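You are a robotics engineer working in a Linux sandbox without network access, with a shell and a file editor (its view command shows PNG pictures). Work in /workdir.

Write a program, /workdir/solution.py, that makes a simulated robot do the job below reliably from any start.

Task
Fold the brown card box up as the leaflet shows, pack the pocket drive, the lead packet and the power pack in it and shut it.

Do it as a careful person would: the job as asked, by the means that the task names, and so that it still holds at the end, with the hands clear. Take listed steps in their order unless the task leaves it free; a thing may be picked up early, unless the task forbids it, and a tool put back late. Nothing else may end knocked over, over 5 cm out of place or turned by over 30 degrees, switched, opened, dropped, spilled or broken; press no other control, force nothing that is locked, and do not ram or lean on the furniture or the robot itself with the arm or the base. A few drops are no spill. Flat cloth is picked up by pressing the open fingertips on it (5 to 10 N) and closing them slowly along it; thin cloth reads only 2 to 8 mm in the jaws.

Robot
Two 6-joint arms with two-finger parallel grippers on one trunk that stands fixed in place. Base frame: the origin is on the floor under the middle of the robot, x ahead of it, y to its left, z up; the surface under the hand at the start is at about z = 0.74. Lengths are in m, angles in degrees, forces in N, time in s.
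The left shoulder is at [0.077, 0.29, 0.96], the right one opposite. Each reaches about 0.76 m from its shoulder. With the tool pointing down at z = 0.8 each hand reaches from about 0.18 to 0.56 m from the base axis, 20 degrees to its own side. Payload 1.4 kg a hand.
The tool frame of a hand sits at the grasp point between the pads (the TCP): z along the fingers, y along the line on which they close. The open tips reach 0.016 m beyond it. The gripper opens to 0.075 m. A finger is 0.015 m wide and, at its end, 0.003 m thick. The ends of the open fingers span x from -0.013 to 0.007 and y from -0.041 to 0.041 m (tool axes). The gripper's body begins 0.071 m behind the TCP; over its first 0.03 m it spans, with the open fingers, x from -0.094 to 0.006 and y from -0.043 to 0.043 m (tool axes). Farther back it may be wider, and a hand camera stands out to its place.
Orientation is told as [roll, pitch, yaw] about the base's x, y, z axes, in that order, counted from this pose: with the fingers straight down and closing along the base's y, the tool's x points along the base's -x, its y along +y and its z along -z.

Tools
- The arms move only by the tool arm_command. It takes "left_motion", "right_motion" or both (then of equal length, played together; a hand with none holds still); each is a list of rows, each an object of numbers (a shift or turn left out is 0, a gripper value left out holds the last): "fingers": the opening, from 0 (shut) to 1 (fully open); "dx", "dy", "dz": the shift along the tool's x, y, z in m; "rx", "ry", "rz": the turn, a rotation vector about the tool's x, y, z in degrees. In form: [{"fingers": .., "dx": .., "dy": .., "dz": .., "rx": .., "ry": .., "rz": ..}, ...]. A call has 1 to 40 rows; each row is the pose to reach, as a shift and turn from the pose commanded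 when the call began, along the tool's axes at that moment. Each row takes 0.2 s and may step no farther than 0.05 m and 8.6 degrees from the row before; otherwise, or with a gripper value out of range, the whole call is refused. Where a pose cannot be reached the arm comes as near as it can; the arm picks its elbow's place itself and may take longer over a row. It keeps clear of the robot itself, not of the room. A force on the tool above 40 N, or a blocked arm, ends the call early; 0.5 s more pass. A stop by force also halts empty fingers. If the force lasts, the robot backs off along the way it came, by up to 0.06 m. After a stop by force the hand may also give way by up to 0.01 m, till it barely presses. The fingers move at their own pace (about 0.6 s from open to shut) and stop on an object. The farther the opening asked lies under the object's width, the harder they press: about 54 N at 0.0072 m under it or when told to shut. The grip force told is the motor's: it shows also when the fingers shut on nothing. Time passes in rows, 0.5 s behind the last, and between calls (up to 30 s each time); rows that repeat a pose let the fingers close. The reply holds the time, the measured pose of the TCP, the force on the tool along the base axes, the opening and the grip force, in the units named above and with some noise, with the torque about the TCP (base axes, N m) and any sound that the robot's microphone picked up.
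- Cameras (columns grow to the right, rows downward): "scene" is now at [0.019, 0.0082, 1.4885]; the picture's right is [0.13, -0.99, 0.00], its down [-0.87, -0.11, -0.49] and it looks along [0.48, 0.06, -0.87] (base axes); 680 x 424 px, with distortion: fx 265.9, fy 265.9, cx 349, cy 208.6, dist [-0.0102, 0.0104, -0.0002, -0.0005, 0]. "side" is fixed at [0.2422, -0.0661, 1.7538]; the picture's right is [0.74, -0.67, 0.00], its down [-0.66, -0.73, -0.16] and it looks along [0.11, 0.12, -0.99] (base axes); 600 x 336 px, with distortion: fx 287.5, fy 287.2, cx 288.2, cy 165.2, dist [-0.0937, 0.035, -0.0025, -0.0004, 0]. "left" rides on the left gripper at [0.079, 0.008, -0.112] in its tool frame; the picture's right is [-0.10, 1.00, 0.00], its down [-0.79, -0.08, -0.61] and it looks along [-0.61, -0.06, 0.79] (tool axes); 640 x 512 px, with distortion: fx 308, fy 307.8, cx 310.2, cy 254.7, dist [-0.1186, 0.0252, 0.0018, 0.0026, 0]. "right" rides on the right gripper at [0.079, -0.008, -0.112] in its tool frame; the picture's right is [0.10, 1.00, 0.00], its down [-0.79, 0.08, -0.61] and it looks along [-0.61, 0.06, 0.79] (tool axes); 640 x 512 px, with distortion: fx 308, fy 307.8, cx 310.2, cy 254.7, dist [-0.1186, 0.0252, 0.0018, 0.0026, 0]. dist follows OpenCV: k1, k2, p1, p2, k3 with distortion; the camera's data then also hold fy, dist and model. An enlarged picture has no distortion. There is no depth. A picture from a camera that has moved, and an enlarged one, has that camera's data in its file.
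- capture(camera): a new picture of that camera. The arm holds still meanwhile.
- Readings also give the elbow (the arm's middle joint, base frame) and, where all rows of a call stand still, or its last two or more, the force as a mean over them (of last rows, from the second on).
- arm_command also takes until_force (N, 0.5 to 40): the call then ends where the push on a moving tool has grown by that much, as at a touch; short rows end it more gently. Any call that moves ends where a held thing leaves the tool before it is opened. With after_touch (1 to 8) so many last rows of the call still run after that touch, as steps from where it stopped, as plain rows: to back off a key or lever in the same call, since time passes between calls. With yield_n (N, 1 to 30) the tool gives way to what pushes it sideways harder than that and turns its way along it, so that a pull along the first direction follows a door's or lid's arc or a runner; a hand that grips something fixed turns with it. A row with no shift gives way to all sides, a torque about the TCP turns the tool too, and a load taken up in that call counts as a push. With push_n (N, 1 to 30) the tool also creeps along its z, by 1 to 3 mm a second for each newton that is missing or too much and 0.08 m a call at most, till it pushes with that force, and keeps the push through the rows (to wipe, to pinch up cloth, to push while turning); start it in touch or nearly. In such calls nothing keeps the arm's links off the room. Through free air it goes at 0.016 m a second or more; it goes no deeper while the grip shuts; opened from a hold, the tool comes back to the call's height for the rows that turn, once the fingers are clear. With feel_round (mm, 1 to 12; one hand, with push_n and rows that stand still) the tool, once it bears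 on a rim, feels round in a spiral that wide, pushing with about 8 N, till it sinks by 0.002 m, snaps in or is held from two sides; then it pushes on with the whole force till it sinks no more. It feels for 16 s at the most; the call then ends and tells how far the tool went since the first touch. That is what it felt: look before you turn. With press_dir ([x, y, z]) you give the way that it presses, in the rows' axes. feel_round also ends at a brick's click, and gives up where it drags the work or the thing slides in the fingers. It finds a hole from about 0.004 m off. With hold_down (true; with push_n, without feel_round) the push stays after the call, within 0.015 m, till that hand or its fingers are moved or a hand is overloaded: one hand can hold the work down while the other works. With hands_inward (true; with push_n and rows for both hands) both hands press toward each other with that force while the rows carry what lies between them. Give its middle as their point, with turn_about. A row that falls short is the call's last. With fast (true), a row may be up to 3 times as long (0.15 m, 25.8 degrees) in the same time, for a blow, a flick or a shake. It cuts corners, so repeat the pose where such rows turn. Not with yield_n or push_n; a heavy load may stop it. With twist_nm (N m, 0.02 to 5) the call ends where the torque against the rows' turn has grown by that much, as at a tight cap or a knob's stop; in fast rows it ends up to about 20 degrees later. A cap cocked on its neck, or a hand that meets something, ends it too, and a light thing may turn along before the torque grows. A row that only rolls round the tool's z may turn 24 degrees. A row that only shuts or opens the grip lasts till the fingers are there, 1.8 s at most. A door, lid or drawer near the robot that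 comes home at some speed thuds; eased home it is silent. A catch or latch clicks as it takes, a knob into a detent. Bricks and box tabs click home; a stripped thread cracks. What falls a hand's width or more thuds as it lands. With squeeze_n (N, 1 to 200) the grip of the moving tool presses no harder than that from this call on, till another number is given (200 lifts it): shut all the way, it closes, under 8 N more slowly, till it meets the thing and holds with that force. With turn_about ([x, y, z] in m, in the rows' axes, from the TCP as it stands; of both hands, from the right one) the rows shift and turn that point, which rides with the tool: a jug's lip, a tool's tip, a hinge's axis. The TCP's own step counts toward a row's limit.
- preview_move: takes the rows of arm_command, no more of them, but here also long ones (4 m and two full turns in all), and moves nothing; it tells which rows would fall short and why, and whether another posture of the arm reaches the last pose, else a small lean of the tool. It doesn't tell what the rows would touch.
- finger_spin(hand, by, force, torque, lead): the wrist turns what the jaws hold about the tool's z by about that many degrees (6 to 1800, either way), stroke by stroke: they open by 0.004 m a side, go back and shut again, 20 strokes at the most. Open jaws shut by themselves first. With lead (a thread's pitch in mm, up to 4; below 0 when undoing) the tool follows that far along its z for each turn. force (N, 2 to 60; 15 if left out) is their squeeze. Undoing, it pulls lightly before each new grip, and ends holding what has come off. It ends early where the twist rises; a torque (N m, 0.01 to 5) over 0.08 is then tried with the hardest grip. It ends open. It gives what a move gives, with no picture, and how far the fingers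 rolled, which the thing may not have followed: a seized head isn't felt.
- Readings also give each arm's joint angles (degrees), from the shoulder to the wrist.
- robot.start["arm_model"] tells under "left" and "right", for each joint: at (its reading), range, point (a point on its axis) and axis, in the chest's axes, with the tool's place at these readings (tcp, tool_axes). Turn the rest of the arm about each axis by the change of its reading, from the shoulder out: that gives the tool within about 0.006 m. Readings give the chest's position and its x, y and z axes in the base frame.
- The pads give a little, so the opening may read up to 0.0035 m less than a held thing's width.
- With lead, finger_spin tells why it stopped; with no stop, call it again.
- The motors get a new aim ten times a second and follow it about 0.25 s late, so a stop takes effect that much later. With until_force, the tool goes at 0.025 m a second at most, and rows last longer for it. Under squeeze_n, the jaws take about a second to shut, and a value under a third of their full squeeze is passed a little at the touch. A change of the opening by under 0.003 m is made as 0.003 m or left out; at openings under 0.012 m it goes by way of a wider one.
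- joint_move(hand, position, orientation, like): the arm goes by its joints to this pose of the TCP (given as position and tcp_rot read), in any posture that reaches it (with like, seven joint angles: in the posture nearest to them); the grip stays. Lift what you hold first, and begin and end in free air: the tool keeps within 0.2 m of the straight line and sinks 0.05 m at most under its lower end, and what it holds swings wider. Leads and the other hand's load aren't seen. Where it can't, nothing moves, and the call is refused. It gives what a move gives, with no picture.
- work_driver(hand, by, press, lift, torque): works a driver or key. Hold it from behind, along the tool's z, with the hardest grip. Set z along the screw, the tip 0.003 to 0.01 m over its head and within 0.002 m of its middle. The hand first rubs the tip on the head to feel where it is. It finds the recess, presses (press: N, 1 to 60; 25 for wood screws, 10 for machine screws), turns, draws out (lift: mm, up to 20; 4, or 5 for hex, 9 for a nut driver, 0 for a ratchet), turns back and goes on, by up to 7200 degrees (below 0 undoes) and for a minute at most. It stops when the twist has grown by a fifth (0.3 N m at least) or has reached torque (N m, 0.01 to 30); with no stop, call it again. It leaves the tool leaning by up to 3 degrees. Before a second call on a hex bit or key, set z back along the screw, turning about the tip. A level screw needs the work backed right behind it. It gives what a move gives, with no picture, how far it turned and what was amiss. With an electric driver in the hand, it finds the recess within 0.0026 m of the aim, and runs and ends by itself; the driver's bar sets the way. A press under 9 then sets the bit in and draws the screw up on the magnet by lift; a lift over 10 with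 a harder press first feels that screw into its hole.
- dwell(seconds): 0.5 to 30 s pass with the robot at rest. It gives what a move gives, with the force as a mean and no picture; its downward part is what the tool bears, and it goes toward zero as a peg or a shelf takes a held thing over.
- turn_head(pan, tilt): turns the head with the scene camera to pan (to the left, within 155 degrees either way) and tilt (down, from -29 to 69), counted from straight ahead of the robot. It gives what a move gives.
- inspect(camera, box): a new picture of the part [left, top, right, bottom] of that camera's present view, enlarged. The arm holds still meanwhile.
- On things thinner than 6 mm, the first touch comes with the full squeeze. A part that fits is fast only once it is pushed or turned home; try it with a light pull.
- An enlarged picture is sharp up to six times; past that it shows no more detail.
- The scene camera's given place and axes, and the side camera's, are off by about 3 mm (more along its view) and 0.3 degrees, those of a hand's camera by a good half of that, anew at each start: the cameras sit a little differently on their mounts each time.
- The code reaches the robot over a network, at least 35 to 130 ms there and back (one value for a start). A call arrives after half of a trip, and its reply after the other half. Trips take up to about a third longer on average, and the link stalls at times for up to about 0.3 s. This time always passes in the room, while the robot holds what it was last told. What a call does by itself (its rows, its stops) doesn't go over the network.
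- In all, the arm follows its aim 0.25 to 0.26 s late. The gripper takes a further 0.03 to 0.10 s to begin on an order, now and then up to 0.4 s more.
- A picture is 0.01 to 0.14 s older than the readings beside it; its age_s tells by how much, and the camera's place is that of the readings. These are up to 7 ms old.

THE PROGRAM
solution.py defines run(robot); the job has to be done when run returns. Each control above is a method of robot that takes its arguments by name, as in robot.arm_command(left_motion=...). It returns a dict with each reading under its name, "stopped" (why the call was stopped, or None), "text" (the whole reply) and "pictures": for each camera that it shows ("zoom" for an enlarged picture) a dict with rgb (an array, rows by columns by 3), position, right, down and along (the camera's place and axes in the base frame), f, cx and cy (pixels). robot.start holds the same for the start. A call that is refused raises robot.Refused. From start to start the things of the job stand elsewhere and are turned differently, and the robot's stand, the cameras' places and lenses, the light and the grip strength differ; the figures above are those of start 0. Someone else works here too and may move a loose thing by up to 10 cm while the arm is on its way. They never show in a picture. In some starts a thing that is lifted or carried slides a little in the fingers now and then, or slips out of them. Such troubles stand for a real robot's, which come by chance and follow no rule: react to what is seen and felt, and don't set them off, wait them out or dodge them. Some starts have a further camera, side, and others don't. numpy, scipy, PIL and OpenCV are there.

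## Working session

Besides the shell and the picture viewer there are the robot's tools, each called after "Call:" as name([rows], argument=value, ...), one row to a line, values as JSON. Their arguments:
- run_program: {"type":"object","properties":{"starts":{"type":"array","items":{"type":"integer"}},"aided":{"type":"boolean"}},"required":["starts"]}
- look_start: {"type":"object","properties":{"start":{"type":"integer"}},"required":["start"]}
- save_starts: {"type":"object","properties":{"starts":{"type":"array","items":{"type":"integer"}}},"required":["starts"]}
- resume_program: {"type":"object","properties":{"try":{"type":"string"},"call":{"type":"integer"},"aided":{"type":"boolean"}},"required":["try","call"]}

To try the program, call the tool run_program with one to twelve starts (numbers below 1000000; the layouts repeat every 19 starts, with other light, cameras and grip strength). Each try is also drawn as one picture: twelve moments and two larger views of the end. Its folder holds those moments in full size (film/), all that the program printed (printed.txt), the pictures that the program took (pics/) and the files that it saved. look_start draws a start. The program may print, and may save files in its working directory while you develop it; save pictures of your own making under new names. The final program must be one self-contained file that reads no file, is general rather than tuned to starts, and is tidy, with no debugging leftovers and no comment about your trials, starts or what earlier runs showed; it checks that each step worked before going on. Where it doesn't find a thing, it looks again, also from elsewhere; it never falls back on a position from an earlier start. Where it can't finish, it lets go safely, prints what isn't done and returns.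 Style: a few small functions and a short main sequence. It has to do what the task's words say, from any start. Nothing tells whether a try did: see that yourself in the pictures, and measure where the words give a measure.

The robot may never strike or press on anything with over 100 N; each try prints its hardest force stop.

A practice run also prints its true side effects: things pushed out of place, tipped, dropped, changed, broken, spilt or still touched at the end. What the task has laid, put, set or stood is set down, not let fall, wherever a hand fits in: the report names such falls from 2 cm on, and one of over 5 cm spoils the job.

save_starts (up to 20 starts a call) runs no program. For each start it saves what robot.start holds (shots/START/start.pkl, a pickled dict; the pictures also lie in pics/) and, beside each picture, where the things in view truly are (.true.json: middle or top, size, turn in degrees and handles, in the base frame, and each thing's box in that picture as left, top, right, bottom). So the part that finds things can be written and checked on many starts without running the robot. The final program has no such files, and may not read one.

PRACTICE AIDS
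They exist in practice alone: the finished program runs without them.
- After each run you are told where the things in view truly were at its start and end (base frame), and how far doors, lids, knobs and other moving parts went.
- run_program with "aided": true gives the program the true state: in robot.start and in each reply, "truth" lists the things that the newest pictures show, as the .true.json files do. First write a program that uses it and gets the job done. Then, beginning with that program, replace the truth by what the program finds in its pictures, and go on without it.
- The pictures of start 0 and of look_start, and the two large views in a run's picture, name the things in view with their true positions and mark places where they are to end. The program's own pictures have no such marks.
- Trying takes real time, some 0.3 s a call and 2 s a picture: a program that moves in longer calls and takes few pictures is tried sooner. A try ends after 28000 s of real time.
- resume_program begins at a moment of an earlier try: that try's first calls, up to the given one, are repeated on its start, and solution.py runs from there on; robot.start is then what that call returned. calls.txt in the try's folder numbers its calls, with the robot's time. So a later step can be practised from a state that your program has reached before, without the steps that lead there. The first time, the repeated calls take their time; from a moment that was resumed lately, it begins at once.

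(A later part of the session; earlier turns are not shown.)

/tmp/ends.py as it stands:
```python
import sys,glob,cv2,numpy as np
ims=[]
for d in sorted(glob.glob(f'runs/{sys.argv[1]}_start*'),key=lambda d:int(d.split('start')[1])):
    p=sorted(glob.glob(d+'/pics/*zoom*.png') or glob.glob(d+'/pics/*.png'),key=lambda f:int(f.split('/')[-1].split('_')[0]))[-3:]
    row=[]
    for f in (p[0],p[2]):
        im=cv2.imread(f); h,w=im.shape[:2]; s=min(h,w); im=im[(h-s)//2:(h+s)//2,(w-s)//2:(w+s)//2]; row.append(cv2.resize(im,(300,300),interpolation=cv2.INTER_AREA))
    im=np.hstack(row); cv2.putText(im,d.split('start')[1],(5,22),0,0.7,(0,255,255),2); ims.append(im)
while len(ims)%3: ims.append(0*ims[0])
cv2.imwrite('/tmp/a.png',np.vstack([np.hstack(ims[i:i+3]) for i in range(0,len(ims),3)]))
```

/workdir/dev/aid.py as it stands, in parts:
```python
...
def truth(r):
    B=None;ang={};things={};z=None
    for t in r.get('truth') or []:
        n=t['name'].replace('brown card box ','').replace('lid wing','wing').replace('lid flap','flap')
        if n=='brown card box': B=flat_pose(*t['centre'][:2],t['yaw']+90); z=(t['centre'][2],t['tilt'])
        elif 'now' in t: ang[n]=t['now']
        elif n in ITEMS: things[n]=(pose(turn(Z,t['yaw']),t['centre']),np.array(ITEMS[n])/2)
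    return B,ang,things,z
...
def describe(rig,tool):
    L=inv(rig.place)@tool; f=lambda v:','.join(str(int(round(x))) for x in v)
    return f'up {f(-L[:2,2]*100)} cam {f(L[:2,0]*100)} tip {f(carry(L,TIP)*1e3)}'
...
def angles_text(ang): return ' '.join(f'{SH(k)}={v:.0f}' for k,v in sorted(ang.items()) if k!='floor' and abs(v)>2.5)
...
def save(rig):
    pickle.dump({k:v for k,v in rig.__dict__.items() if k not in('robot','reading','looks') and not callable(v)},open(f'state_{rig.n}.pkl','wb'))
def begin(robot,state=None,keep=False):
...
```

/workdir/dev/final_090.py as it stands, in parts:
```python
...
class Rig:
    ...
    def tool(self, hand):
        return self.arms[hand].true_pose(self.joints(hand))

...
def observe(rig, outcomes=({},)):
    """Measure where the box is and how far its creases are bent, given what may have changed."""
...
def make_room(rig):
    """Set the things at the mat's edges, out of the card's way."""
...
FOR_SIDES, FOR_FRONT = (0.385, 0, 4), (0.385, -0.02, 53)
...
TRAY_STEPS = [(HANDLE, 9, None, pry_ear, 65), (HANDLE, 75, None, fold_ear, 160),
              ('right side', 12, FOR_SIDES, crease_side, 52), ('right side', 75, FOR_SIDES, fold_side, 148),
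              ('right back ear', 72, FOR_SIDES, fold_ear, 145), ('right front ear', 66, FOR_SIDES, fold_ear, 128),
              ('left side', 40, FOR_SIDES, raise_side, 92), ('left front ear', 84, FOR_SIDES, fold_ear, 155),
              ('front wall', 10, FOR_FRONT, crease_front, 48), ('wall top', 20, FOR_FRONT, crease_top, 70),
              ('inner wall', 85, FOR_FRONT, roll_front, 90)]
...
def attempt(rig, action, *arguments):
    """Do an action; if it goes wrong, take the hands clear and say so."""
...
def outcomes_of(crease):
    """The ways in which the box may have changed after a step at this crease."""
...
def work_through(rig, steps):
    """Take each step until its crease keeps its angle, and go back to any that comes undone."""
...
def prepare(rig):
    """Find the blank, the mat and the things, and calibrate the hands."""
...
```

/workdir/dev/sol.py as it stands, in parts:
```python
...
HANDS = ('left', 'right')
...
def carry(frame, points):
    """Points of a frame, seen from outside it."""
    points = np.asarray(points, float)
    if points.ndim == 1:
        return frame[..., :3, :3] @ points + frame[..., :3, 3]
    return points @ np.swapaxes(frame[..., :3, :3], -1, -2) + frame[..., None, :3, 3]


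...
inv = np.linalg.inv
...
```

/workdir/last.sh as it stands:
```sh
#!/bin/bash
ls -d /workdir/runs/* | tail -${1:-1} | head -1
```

```bash
cd /workdir; cmp solution.py dev/final_090.py; python /tmp/ends.py 090; grep -n -i "limit" runs/090_start92/calls.txt | cut -c1-260; head -3 runs/090_start92/calls.txt | cut -c1-200; ls runs/090_start92/film
```

```text
1 1.4 s joint_move
2 2.8 s joint_move
3 2.9 s inspect
00_0s.png
01_43s.png
02_69s.png
03_110s.png
04_168s.png
05_219s.png
06_338s.png
07_456s.png
08_650s.png
09_919s.png
10_1022s.png
11_1149s.png
```

View /tmp/a.png

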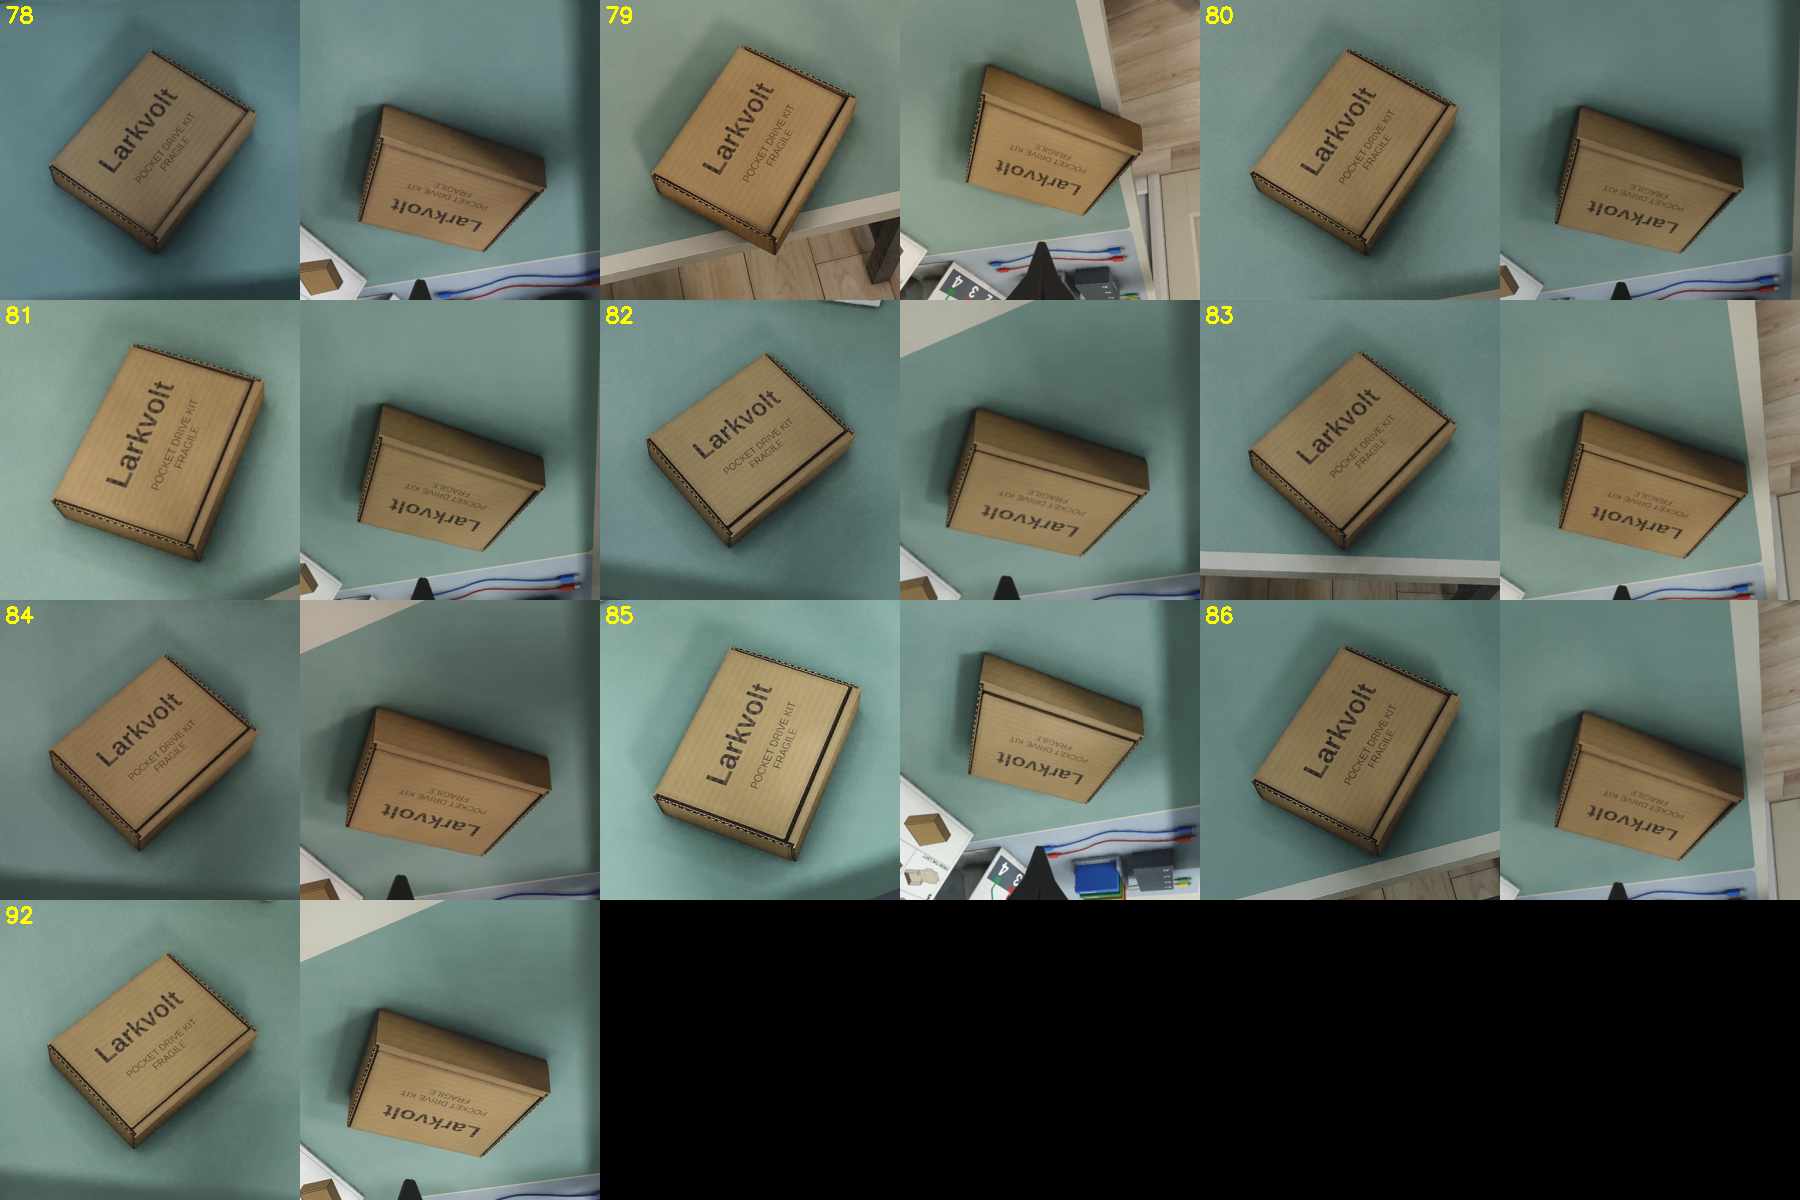

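```bash
cd /workdir; python - <<'E'
import re
L=open('runs/090_start92/calls.txt').read().split('\n')
s=''
for l in L:
    if not l: continue
    n,t,_,c=l.split()[:4]
    s+={'inspect':'i','arm_command':'a','dwell':'D','joint_move':f' J{n}@{float(t):.0f} '}.get(c,c)
    if int(n)%25==0: s+=f'[{n}@{float(t):.0f}]'
print(s); print([l for l in L if len(l.split())>4][:10])
E
ls runs/090_start92/pics | grep png | tr '\n' ' ' | sed 's/_zoom.png//g'; cat runs/090_start92/printed.txt
```

```text
 J1@1  J2@3 iiiiaiaiaiaiaiaiaiaiaia[25@43]iaiaiaiaiaiaiiiiaiaiaaaaa[50@76]aaaaaiaiaaaaaaaaaaiaiaaaa[75@117]aaaaaiiiaaaiiiaaaaDaiiiaa[100@186]iiiaaaaDaaiiiaaaaDaiiiaaa[125@272]aaDaiiiaaaaDaiiiaaaaaDaii[150@358]iaaaaDaiiiaaiiiaaaaDaiiia[175@486]aiiiaaaaaaDaiiiaaaaaaaaaa[200@553]aa J203@562  J204@563 iiiaaaaaaaaaaaa J220@602  J221@603 iiia[225@614]aaaaaaaaaaaaaaaaaaaaaaiii[250@668]aaiiiaaiiiaaaaDaaiiiaaaaa[275@757]aaaDaiiiaaiiiaaaaaaaaaDai[300@834]iiaaiiiaaaaaaaDaiiiaaaaaa[325@914]aDaiiiaaiiiaaaaDaiiiiaiai[350@996]aaaaaaiiiiaaaaaiiiiiaiaia[375@1032]aaaaaiiiiaaaaaiiiiiaiaiaa[400@1066]aaaaiiiiaaaaaiiiiaaaaaaaa[425@1118]aaaaaaaaaiiiaaiii
[]
000_left.png 000_right.png 000_scene.png 000_side.png 003 004 005 006 009 011 014 017 019 022 024 027 029 032 034 037 039 042 044 047 048 049 050 052 055 069 071 085 087 099 100 101 107 108 109 118 119 120 124 125 126 137 138 139 148 149 150 160 161 162 170 171 172 182 183 184 192 193 194 198 199 200 208 209 210 214 215 216 226 227 228 244 245 246 262 263 264 290 291 292 295 296 297 301 302 303 312 313 314 326 327 328 331 332 333 346 347 348 351 352 353 364 365 366 377 378 379 382 383 384 392 393 394 395 397 399 406 407 408 409 416 417 418 419 420 422 424 431 432 433 434 440 441 442 443 444 446 448 456 457 458 459 465 466 467 468 487 488 489 492 493 494 Setback: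 a hand was stopped: stopped in row 2 (right hand): the force on the tool passed its limit at 46 N (the readings are from after the stop); the commanded pose is now the measured one
Setback: a hand was stopped: stopped in row 2 (right hand): the force on the tool passed its limit at 42 N (the readings are from after the stop); the commanded pose is now the measured one
The box is folded, packed and shut.
```

View /workdir/runs/090_start92/film.png

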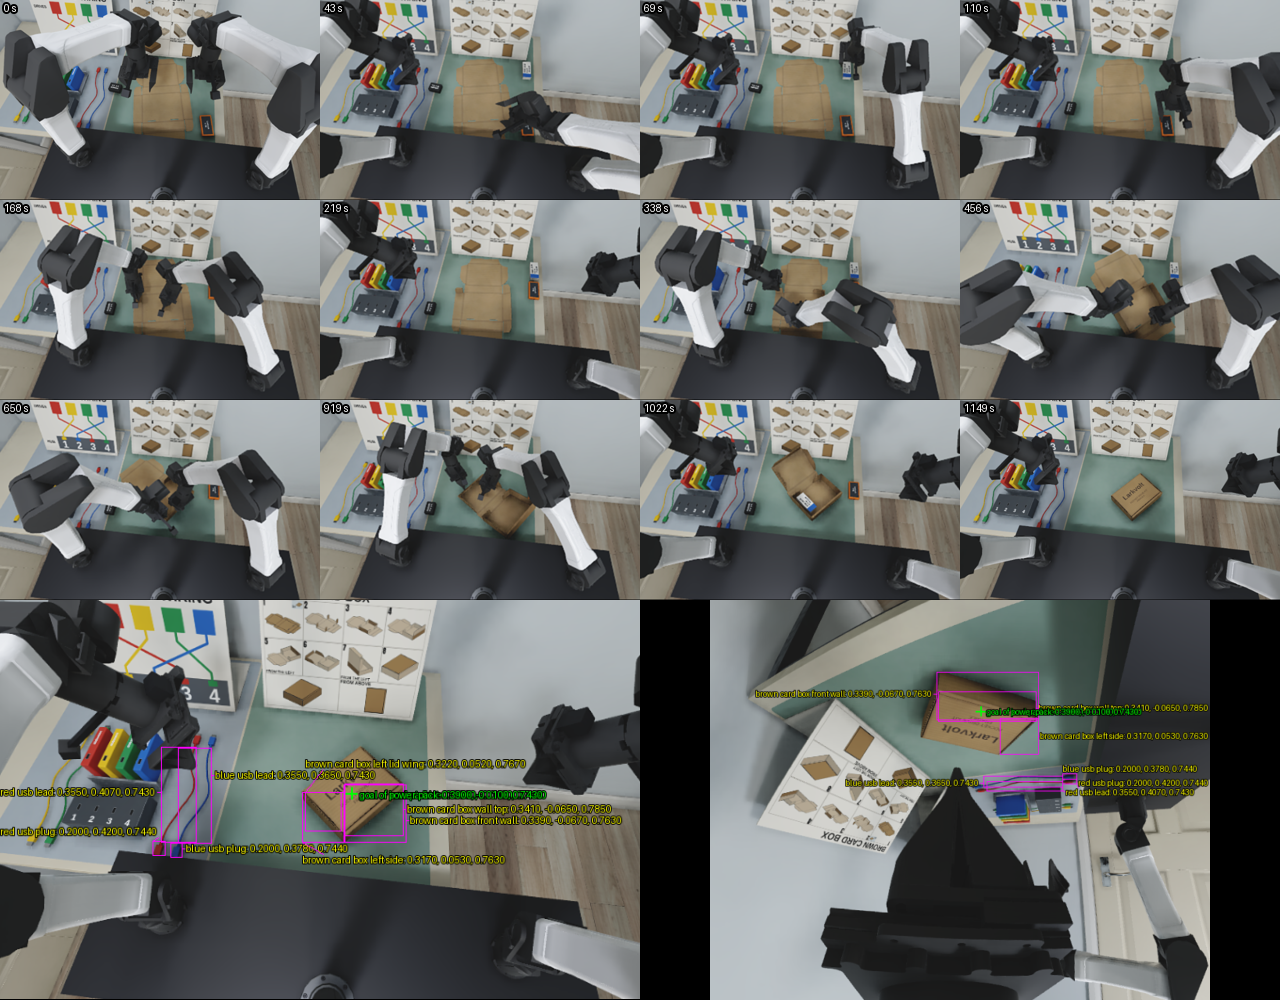

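```bash
cd /workdir; cat > solution.py <<'E'
import os; os.environ['OMP_NUM_THREADS']='1'
import sys,contextlib; sys.path.insert(0,'/workdir/dev')
import aid
from aid import *
def tray(rig):
    prepare(rig); make_room(rig); work_through(rig,TRAY_STEPS[:-1])
    plain=sol.TRACE
    def loud(*a):
        if a[0] in('push','stop','rolled'): print('  ',*map(fmt,a)); print('      L',describe(rig,rig.tool('left')),'R',describe(rig,rig.tool('right')),'F',rig.reading['right_contact_force'],rig.n)
        else: plain(*a)
    sol.TRACE=loud; save(rig)
    attempt(rig,take_step,FOR_FRONT,roll_front,'inner wall',90); observe(rig,outcomes_of('inner wall'))
def run(robot):
    with open('log.txt','w',buffering=1) as f, contextlib.redirect_stdout(f):
        rig=begin(robot,keep=True)
        ok=attempt(rig,tray); save(rig)
    print('RESULT',ok,[l[9:70].strip() for l in open('log.txt') if l.startswith('Setback')])
E
cp solution.py dev/stub_tray.py; python - <<'E'
import cv2,numpy as np
ims=[cv2.resize(cv2.imread(f'/workdir/runs/090_start92/pics/{n}_zoom.png'),(560,400)) for n in (214,215,216,226,227,228,244,245,246)]
cv2.imwrite('/tmp/a.png',np.vstack([np.hstack(ims[i:i+3]) for i in (0,3,6)]))
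E
```

```text
(no output)
```

View /tmp/a.png

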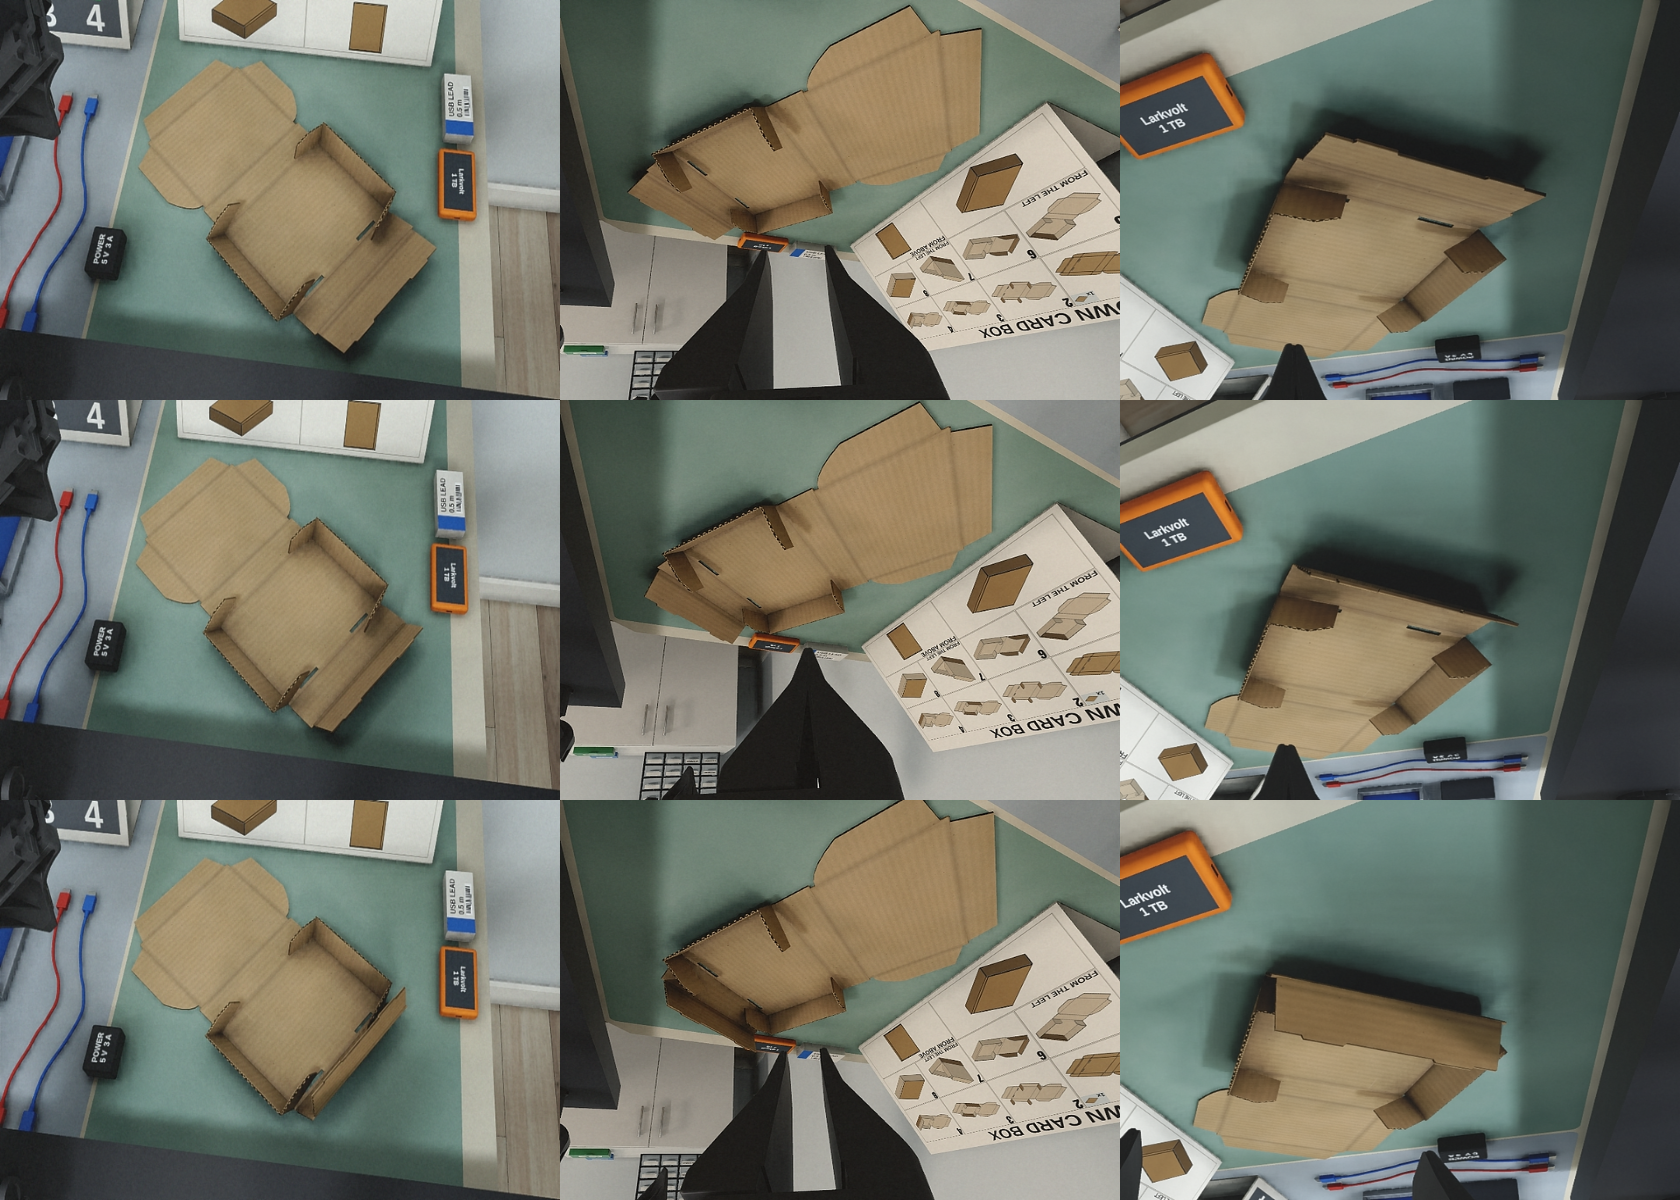

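Call:
run_program(starts=[92], aided=true)

```text
start 92: the program ran to its end; ended at 636 s after 228 calls; force stops 0; side effects: none; picture: runs/091_start92/film.png
truly, at the start (base frame, m): brown card box middle [0.333, 0.051, 0.741], turned -80.0 degrees; pocket drive middle [0.261, -0.16, 0.748], turned -172.0 degrees; brown card box inside top [0.335, 0.051, 0.743], turned -80.0 degrees; lead packet middle [0.566, -0.159, 0.751], turned 1.0 degrees; power pack middle [0.407, 0.297, 0.753], turned 83.0 degrees; brown card box left side middle [0.313, 0.167, 0.741], turned to 0.0 degrees (shut 90.0, open 0.0); brown card box right side middle [0.354, -0.065, 0.741], turned to 0.0 degrees (shut 90.0, open 0.0); brown card box right front ear middle [0.258, -0.082, 0.741], turned to -0.0 degrees (shut 90.0, open 0.0); brown card box left front ear middle [0.216, 0.15, 0.741], turned to -0.0 degrees (shut 90.0, open 0.0); brown card box left back ear middle [0.406, 0.184, 0.741], turned to 0.0 degrees (shut 90.0, open 0.0); brown card box front wall middle [0.239, 0.034, 0.741], turned to -0.0 degrees (shut 90.0, open 0.0); brown card box back wall middle [0.428, 0.068, 0.741], turned to -0.0 degrees (shut 90.0, open 0.0); brown card box right back ear middle [0.448, -0.048, 0.741], turned to 0.0 degrees (shut 90.0, open 0.0); brown card box wall top middle [0.215, 0.03, 0.741], turned to -0.0 degrees (shut 90.0, open 0.0); brown card box inner wall middle [0.191, 0.026, 0.741], turned to 0.0 degrees (shut 90.0, open 0.0); brown card box left lid wing middle [0.5, 0.191, 0.741], turned to 0.0 degrees (shut 90.0, open 0.0)
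truly, at the end (base frame, m): brown card box middle [0.375, 0.025, 0.742], turned -38.0 degrees; pocket drive middle [0.448, -0.196, 0.748], turned 180.0 degrees; brown card box inside top [0.376, 0.026, 0.743], turned -38.0 degrees; lead packet middle [0.568, -0.198, 0.751], turned 0.0 degrees; power pack middle [0.295, 0.295, 0.753], turned 0.0 degrees; blue usb lead middle [0.355, 0.365, 0.743]; brown card box left lid wing middle [0.408, 0.24, 0.742], turned to 0.1 degrees (shut 90.0, open 0.0); brown card box left back ear middle [0.362, 0.125, 0.763], turned to 90.6 degrees (shut 90.0, open 0.0); red usb lead middle [0.355, 0.407, 0.743]; blue usb plug middle [0.2, 0.378, 0.744], turned -90.0 degrees; brown card box left side middle [0.299, 0.085, 0.763], turned to 89.0 degrees (shut 90.0, open 0.0); red usb plug middle [0.2, 0.42, 0.744], turned -90.0 degrees; brown card box right front ear middle [0.386, -0.074, 0.763], turned to 89.5 degrees (shut 90.0, open 0.0); brown card box wall top middle [0.331, -0.031, 0.785], turned to 87.5 degrees (shut 90.0, open 0.0); brown card box lid middle [0.491, 0.17, 0.742], turned to -0.0 degrees (shut 90.0, open 0.0); brown card box back wall middle [0.435, 0.1, 0.742], turned to -0.0 degrees (shut 90.0, open 0.0)
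truly, parts that move: brown card box left side turns from 90 (shut) to 0 (open) degrees: 0 at the start, -10.9 to 92.3 on the way, 89 at the end; brown card box right side turns from 90 (shut) to 0 (open) degrees: 0 at the start, 0 to 140 on the way, 89 at the end; brown card box right front ear turns from 90 (shut) to 0 (open) degrees: -0 at the start, -11.8 to 131.3 on the way, 89.5 at the end; brown card box left front ear turns from 90 (shut) to 0 (open) degrees: -0 at the start, -0 to 154.2 on the way, 89.6 at the end; brown card box left back ear turns from 90 (shut) to 0 (open) degrees: 0 at the start, 0 to 160.4 on the way, 90.6 at the end; brown card box front wall turns from 90 (shut) to 0 (open) degrees: -0 at the start, -0 to 90 on the way, 89.6 at the end; brown card box back wall turns from 90 (shut) to 0 (open) degrees: -0 at the start, -0.9 to 13.7 on the way, -0 at the end; brown card box right back ear turns from 90 (shut) to 0 (open) degrees: 0 at the start, -11.8 to 153.9 on the way, 85.5 at the end
RESULT True ['the lead packet has moved', 'a hand was stopped: stopped in row 9 (left hand): the held th']
```

```bash
cd /workdir; cp dev/final_090.py solution.py; grep -n "STEP wall top" -A110 runs/091_start92/log.txt | cut -c1-190 | cut -d- -f2- | head -90; grep -B5 -A4 Setback runs/091_start92/log.txt | cut -c1-200; sed -n 190,222p runs/090_start92/calls.txt | tr '\n' ';'
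```

```text
66:187 STEP wall top crease_top 0 t=517
bring 1 [377.7  25.4] 53.0
  plan l lbe 1 up -1,5 cam -11,99 tip 88,93,32 | False
192 SEEN 0.87 fw=24 lbe=88 lfe=89 ls=48 rbe=86 rfe=75 rs=82 at [370.1  22.7] 50.5
  plan r iw 51 up -49,-19 cam -4,98 tip -154,-60,3 | up 0,0 cam -86,51 tip -87,0,2
203 SEEN 0.92 fw=15 iw=7 lbe=88 lfe=90 ls=47 rbe=86 rfe=75 rs=82 wt=25 at [370.1  26.2] 52.0 TRUE iw=1 wt=33
  plan r fw 2 up -22,-17 cam 0,-98 tip -144,-28,44 | False
  plan l lbe 32 up 0,51 cam 0,86 tip 71,78,31 | False
  plan l fw 46 up 0,34 cam -100,0 tip -67,85,46 | False
   push held
      L up 0,40 cam 0,92 tip 71,62,10 R up -53,-9 cam -83,-15 tip -276,-133,276 F [0.3, 0.0, -0.1] 205
   push 0 [-2.   2.1 -1.2] [ 2. -0.  1.] 11.5
      L up 0,40 cam 0,92 tip 70,62,9 R up -23,-16 cam 0,-99 tip -141,-30,45 F [-3.5, -3.8, 1.6] 206
   push 1 [-2.8  2.  -1. ] [ 2.9  0.4 -0. ] 11.5
      L up 0,40 cam 0,92 tip 71,62,9 R up -27,-17 cam 0,-99 tip -105,-30,62 F [-3.4, -4.9, -0.1] 207
   push 2 [2.  1.4 0.6] [ 2.9  0.9 -1.9] 11.5
      L up 0,40 cam 0,92 tip 71,62,9 R up -31,-16 cam 0,-99 tip -86,-29,62 F [-2.4, -4.2, 2.3] 208
   push 3 [-2.2  0.6 -2.5] [ 2.8  1.3 -3.4] 39.5
      L up 0,40 cam 0,92 tip 71,62,9 R up -39,-16 cam 0,-99 tip -74,-27,55 F [-2.8, -4.3, 4.3] 209
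   push 4 [-0.4 -0.2 -1.4] [ 2.   1.3 -6.7] 44.2
      L up 0,40 cam 0,92 tip 71,62,9 R up -43,-16 cam 1,-99 tip -60,-26,44 F [1.1, -1.3, 6.6] 210
   push 5 [-0.  -0.3 -0.4] [ 1.7  1.1 -8.9] 41.5
      L up 0,40 cam 0,92 tip 71,62,9 R up -43,-16 cam 0,-99 tip -56,-26,35 F [-0.4, -2.1, 7.4] 211
   push 6 [ 2.6 -0.5  0.8] [ 0.9  1.  -9.4] 41.5
      L up 0,40 cam 0,92 tip 71,62,10 R up -31,-17 cam 0,-98 tip -59,-26,27 F [-1.3, -2.1, 6.8] 212
   push 7 [-2.5 -0.7 -0.2] [ 1.4  0.8 -7.5] 35.7
      L up 0,40 cam 0,92 tip 71,62,10 R up -16,-18 cam 0,-98 tip -54,-27,21 F [-1.2, -1.2, 4.9] 213
   push 8 [-3.5 -1.6 -0.5] [ 0.8  0.6 -4.9] 36.5
      L up 0,40 cam 0,92 tip 71,62,10 R up -2,-18 cam 1,-98 tip -54,-26,11 F [-2.9, -2.5, 6.2] 214
   push 8 [-3.2  0.1  1.2] [ 0.3  0.2 -4.3] 35.5
      L up 0,40 cam 0,92 tip 71,62,10 R up -1,-18 cam 1,-98 tip -55,-28,10 F [-0.8, -1.1, 2.8] 215
   rolled 15.5 0
      L up 0,40 cam 0,92 tip 71,62,9 R up -2,-17 cam 1,-99 tip -64,-29,9 F [-3.4, -3.3, 6.9] 216
   rolled 8.5 0
      L up 0,40 cam 0,92 tip 71,62,10 R up -1,-17 cam 1,-99 tip -66,-29,9 F [-0.7, -0.2, 5.8] 217
   push 25
      L up -1,31 cam -100,0 tip -62,93,41 R up -1,-17 cam 1,-99 tip -69,-29,8 F [0.5, 1.0, 10.9] 220
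    221 heard: click, click
   push 15
      L up -1,31 cam -100,0 tip -62,93,41 R up -1,-17 cam 1,-99 tip -69,-29,7 F [1.2, 1.1, 11.2] 221
   push 10
      L up -1,31 cam -100,0 tip -62,93,41 R up -1,-17 cam 1,-99 tip -69,-29,7 F [1.2, 2.1, 10.9] 222
   push 6
      L up -1,31 cam -100,0 tip -62,93,40 R up -1,-17 cam 1,-99 tip -69,-29,6 F [0.5, 1.8, 9.5] 223
   rolled 16.5 1
      L up -1,31 cam -100,0 tip -61,93,40 R up 0,-18 cam 0,-98 tip -70,-28,7 F [0.2, 0.4, -1.9] 224
228 SEEN 0.88 fw=90 iw=92 lbe=88 lfe=90 ls=90 rbe=83 rfe=90 rs=90 wt=87 at [371.   25.5] 51.7
misfits [1.  0.9 0.9 0.6 0.7 0.3 0.5 1.2]
misfits [1.  0.8 0.8 0.8 1.1 0.5 1.1 0.8]
41 SEEN 0.99  at [328.4  52.2] 10.2
  plan r lp 16 up -34,6 cam -92,17 tip 189,-285,7 | False
  look lp 0.00 [-13.9   4.5] 2
Setback: the lead packet has moved
  thing pocket drive True 0.24 [ 258.  -156.6] 8
  thing lead packet True 0.32 [573.  -87.6] 2
  thing power pack True 0.32 [400.  297.4] -96
  plan l pp 11 up 0,0 cam -98,18 tip 2,247,5 | False
--
bring 2 [333.   45.4] 4.0
  plan l lbe 1 up -3,0 cam 10,99 tip 86,110,23 | False
109 SEEN 0.99 lbe=90 at [333.8  46.7] 4.5
  plan l lbe 28 up 0,70 cam 0,71 tip 70,108,59 | up 0,0 cam -71,70 tip 0,-113,2
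stop stopped in row 9 (left hand): the held thing left the tool; the commanded pose is now the measured one [] [] [[-0.9, 0.7, -1.1], [-0.1, 0.2, 1.6]]
Setback: a hand was stopped: stopped in row 9 (left hand): the held thing left the tool; the commanded pose is now the measured one
117 SEEN 0.98 lbe=89 at [334.4  48.6] 4.6
117 STEP right side crease_side 1 t=226
  plan l lbe 36 up 1,72 cam -2,69 tip 71,107,62 | up 17,-1 cam -70,70 tip 0,-113,3
127 SEEN 0.82 lbe=86 rs=26 at [331.4  63.1] 3.8 TRUE ls=6
190 523.0 s inspect;191 535.3 s arm_command;192 538.2 s arm_command;193 543.2 s arm_command;194 544.9 s arm_command;195 546.1 s arm_command;196 547.1 s arm_command;197 548.2 s arm_command;198 549.7 s arm_command;199 551.2 s arm_command;200 552.8 s arm_command;201 553.8 s arm_command;202 561.3 s arm_command;203 562.1 s joint_move;204 563.0 s joint_move;205 563.1 s inspect;206 563.2 s inspect;207 563.4 s inspect;208 575.1 s arm_command;209 577.5 s arm_command;210 582.8 s arm_command;211 584.4 s arm_command;212 585.6 s arm_command;213 586.6 s arm_command;214 587.9 s arm_command;215 588.9 s arm_command;216 589.9 s arm_command;217 591.2 s arm_command;218 592.4 s arm_command;219 601.5 s arm_command;220 602.3 s joint_move;221 603.1 s joint_move;222 603.2 s inspect;
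```

```bash
cd /workdir; cat > solution.py <<'E'
import sys; sys.path.insert(0,'/workdir/dev')
from aid import *
def run(robot):
    r=robot.start
    print({k:r[k] for k in r if k.endswith(('position','force','width','tcp_rot')) and 'chest' not in k})
    seen={}
    for cam in 'scene','left','right','side':
        r=robot.capture(camera=cam); B,ang,_,z=truth(r); seen.update(ang)
        if B is not None: box=B
    print(angles_text(seen))
    for h in HANDS: print(h,carry(inv(box),np.array(robot.start[h+'_position']))*1e3)
E
```

```text
(no output)
```

Call:
resume_program(try="090_start92", call=200, aided=true)

```text
start 92: the program ran to its end; ended at 553 s after 4 calls; force stops 0; side effects: kit box front is still touched; kit box inner is still touched; kit box left back ear is still touched; picture: runs/092_start92/film.png
truly, at the start (base frame, m): brown card box middle [0.333, 0.051, 0.741], turned -80.0 degrees; pocket drive middle [0.261, -0.16, 0.748], turned -172.0 degrees; brown card box inside top [0.335, 0.051, 0.743], turned -80.0 degrees; lead packet middle [0.566, -0.159, 0.751], turned 1.0 degrees; power pack middle [0.407, 0.297, 0.753], turned 83.0 degrees; brown card box left side middle [0.313, 0.167, 0.741], turned to 0.0 degrees (shut 90.0, open 0.0); brown card box right side middle [0.354, -0.065, 0.741], turned to 0.0 degrees (shut 90.0, open 0.0); brown card box right front ear middle [0.258, -0.082, 0.741], turned to -0.0 degrees (shut 90.0, open 0.0); brown card box left front ear middle [0.216, 0.15, 0.741], turned to -0.0 degrees (shut 90.0, open 0.0); brown card box left back ear middle [0.406, 0.184, 0.741], turned to 0.0 degrees (shut 90.0, open 0.0); brown card box front wall middle [0.239, 0.034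, 0.741], turned to -0.0 degrees (shut 90.0, open 0.0); brown card box back wall middle [0.428, 0.068, 0.741], turned to -0.0 degrees (shut 90.0, open 0.0); brown card box right back ear middle [0.448, -0.048, 0.741], turned to 0.0 degrees (shut 90.0, open 0.0); brown card box wall top middle [0.215, 0.03, 0.741], turned to -0.0 degrees (shut 90.0, open 0.0); brown card box inner wall middle [0.191, 0.026, 0.741], turned to 0.0 degrees (shut 90.0, open 0.0); brown card box left lid wing middle [0.5, 0.191, 0.741], turned to 0.0 degrees (shut 90.0, open 0.0)
truly, at the end (base frame, m): brown card box middle [0.377, 0.024, 0.741], turned -37.0 degrees; pocket drive middle [0.448, -0.196, 0.748], turned 180.0 degrees; brown card box inside top [0.378, 0.025, 0.743], turned -37.0 degrees; power pack middle [0.295, 0.295, 0.753], turned 0.0 degrees; brown card box left back ear middle [0.361, 0.123, 0.762], turned to 92.4 degrees (shut 90.0, open 0.0); brown card box wall top middle [0.331, -0.037, 0.785], turned to 91.6 degrees (shut 90.0, open 0.0); brown card box inner wall middle [0.345, -0.017, 0.782], turned to 13.5 degrees (shut 90.0, open 0.0); brown card box front wall middle [0.33, -0.037, 0.763], turned to 82.7 degrees (shut 90.0, open 0.0); brown card box right front ear middle [0.397, -0.067, 0.762], turned to 111.8 degrees (shut 90.0, open 0.0); brown card box back wall middle [0.434, 0.101, 0.741], turned to 0.0 degrees (shut 90.0, open 0.0); brown card box left side middle [0.3, 0.082, 0.763], turned to 91.7 degrees (shut 90.0, open 0.0); brown card box right side middle [0.453, -0.033, 0.763], turned to 92.2 degrees (shut 90.0, open 0.0); brown card box left front ear middle [0.279, 0.009, 0.762], turned to 89.4 degrees (shut 90.0, open 0.0); brown card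 box left lid wing middle [0.403, 0.24, 0.742], turned to 0.0 degrees (shut 90.0, open 0.0); brown card box right back ear middle [0.477, 0.039, 0.762], turned to 85.7 degrees (shut 90.0, open 0.0); brown card box lid middle [0.488, 0.173, 0.742], turned to -0.0 degrees (shut 90.0, open 0.0)
truly, parts that move: brown card box left side turns from 90 (shut) to 0 (open) degrees: 0 at the start, -6 to 91.7 on the way, 91.7 at the end; brown card box right side turns from 90 (shut) to 0 (open) degrees: 0 at the start, 0 to 141 on the way, 92.2 at the end; brown card box right front ear turns from 90 (shut) to 0 (open) degrees: -0 at the start, -13.8 to 132 on the way, 111.8 at the end; brown card box left front ear turns from 90 (shut) to 0 (open) degrees: -0 at the start, -0 to 154.2 on the way, 89.4 at the end; brown card box left back ear turns from 90 (shut) to 0 (open) degrees: 0 at the start, 0 to 161.4 on the way, 92.4 at the end; brown card box front wall turns from 90 (shut) to 0 (open) degrees: -0 at the start, -0 to 82.7 on the way, 82.7 at the end; brown card box back wall turns from 90 (shut) to 0 (open) degrees: -0 at the start, -1 to 11.1 on the way, 0 at the end; brown card box right back ear turns from 90 (shut) to 0 (open) degrees: 0 at the start, -13.8 to 154.3 on the way, 85.7 at the end
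{'left_position': [0.3657, 0.1121, 0.7677], 'left_tcp_rot': [-0.2, -15.8, -40.5], 'left_contact_force': [1.4, -1.4, 11.6], 'left_width': 0.0025, 'left_gripper_force': 25.0, 'right_position': [0.3521, -0.0398, 0.7904], 'right_tcp_rot': [-9.6, -15.4, 137.5], 'right_contact_force': [-5.4, -7.1, 29.0], 'right_width': 0.0377, 'right_gripper_force': 9.5}
fw=83 iw=14 lbe=92 lfe=89 ls=92 rbe=86 rfe=112 rs=92 wt=92
left [63.6 62.  27.7]
right [-65.9 -18.5  50.4]
```

```bash
cd /workdir; cp solution.py dev/stub_look.py; cp dev/final_090.py solution.py; d=$(./last.sh); echo $d; ls $d/pics | tail -12; python - <<E
import cv2,numpy as np,glob
fs=[f for f in sorted(glob.glob('$d/pics/*.png'))][-4:]; print(fs)
ims=[cv2.resize(cv2.imread(f),(800,560)) for f in fs]
cv2.imwrite('/tmp/a.png',np.vstack([np.hstack(ims[:2]),np.hstack(ims[2:])]))
E
```

```text
/workdir/runs/092_start92
241_scene.json
241_scene.png
242_left.json
242_left.png
243_right.json
243_right.png
244_side.json
244_side.png
['/workdir/runs/092_start92/pics/241_scene.png', '/workdir/runs/092_start92/pics/242_left.png', '/workdir/runs/092_start92/pics/243_right.png', '/workdir/runs/092_start92/pics/244_side.png']
```

View /tmp/a.png

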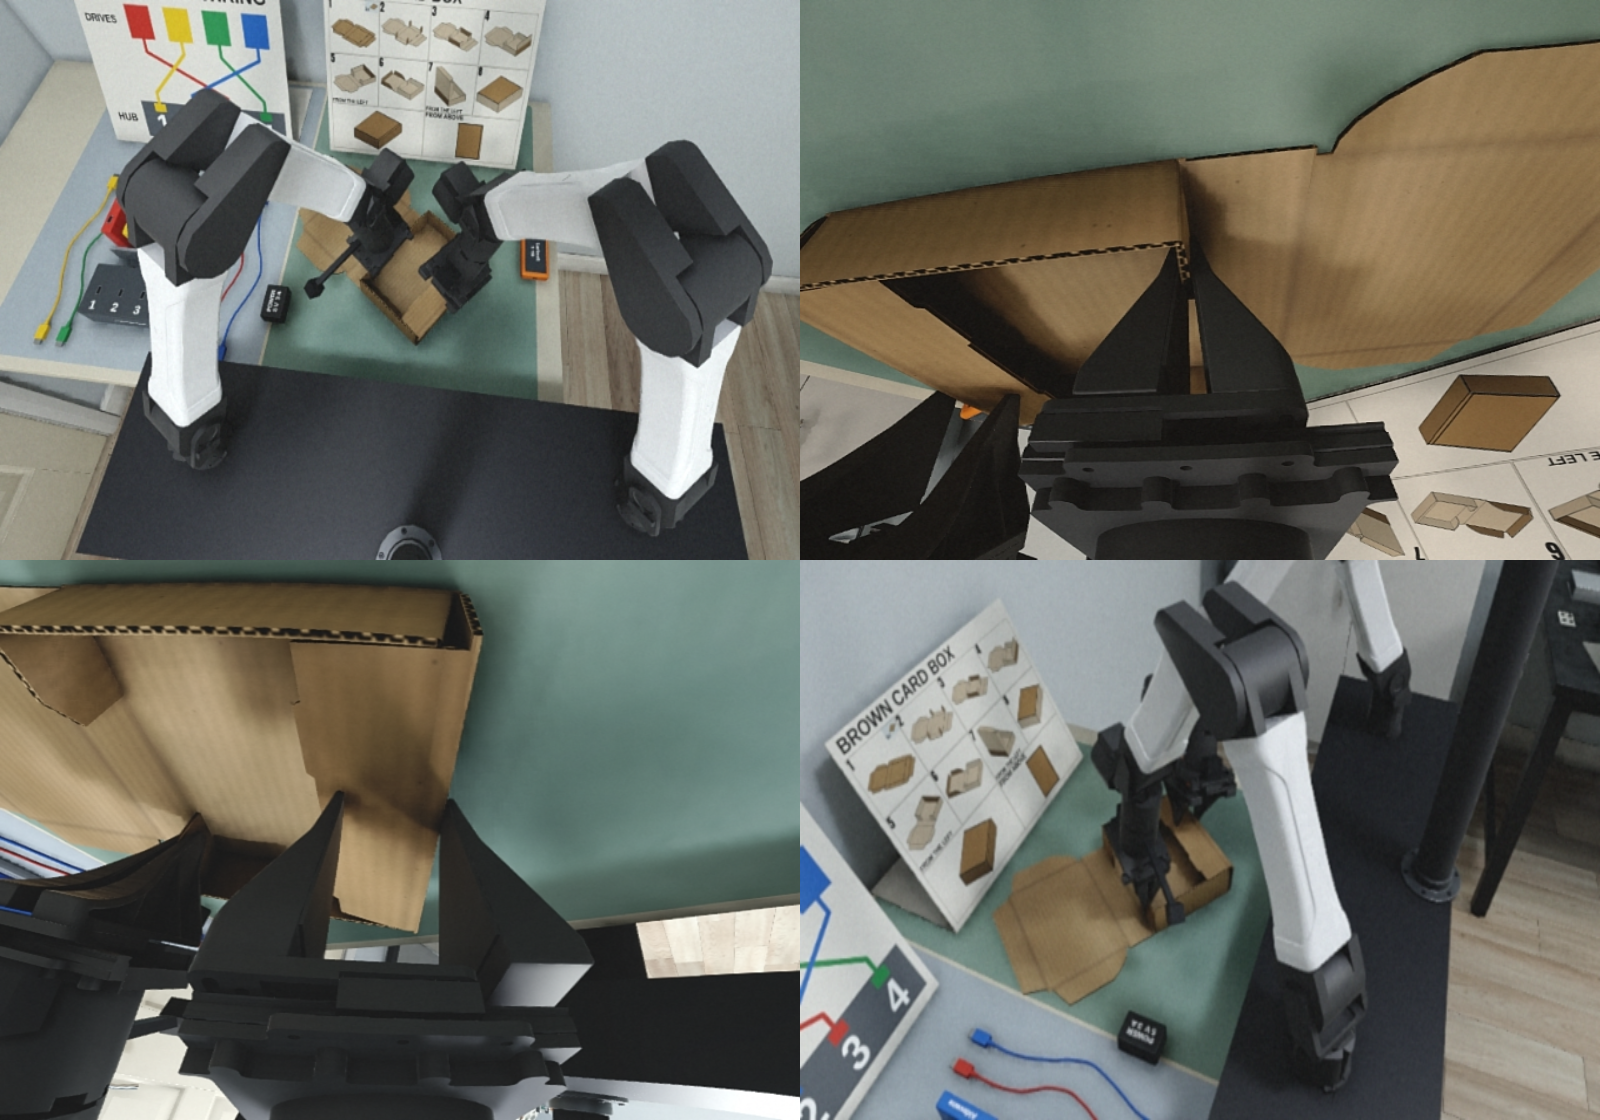

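```bash
cd /workdir; cmp solution.py dev/final_090.py && echo same; python - <<'E'
L=open('runs/090_start79/calls.txt').read().split('\n')
s=''
for l in L:
    if not l: continue
    n,t,_,c=l.split()[:4]
    s+={'inspect':'i','arm_command':'a','dwell':'D','joint_move':f' J{n}@{float(t):.0f} '}.get(c,c)
print(s)
E
```

```text
same
 J1@2  J2@3 iiiiaiaiaiaiaiaiaiaiaiaiaiaiaiaiaiaiiiiaiaia J47@73  J48@73 iaiaiaaaaaaaaaaiaiaaaaaaaaaaiaiaaaaaaaaaiiiaaaiiiaaaaDaiiiaaiiiaaaaDaaiiiaaaaDaiiiaaaaaDaiiiaaaaDaiiiaaaaaDaiiiaaaaDaiiiaaiiiaaaaDaaiiiaaaaaaDaiiiaaaaaaDaiiiaaaaaaaaaaaaaaaaaaaaaiiiaaiiiaaiiiaaaaDaaiiiaaaaaaaaDaiiiaaiiiaaaaaaaaaDaiiiaaiiiaaaaaaaDaiiiaaiiiaaaaDaiiiiaiaiaaaaaaa J325@918  J326@919 aiaa J331@932  J332@933 iiiiaiaiaaaaaaaiiiiaaaaaiiiiiaiaiaaaaaaiiiiaaaaaiiiiiaiaiaaaaaaiiiiaaaaaiiiiaaaaaaaaaaaaaaaaaaiiiaaiii
```

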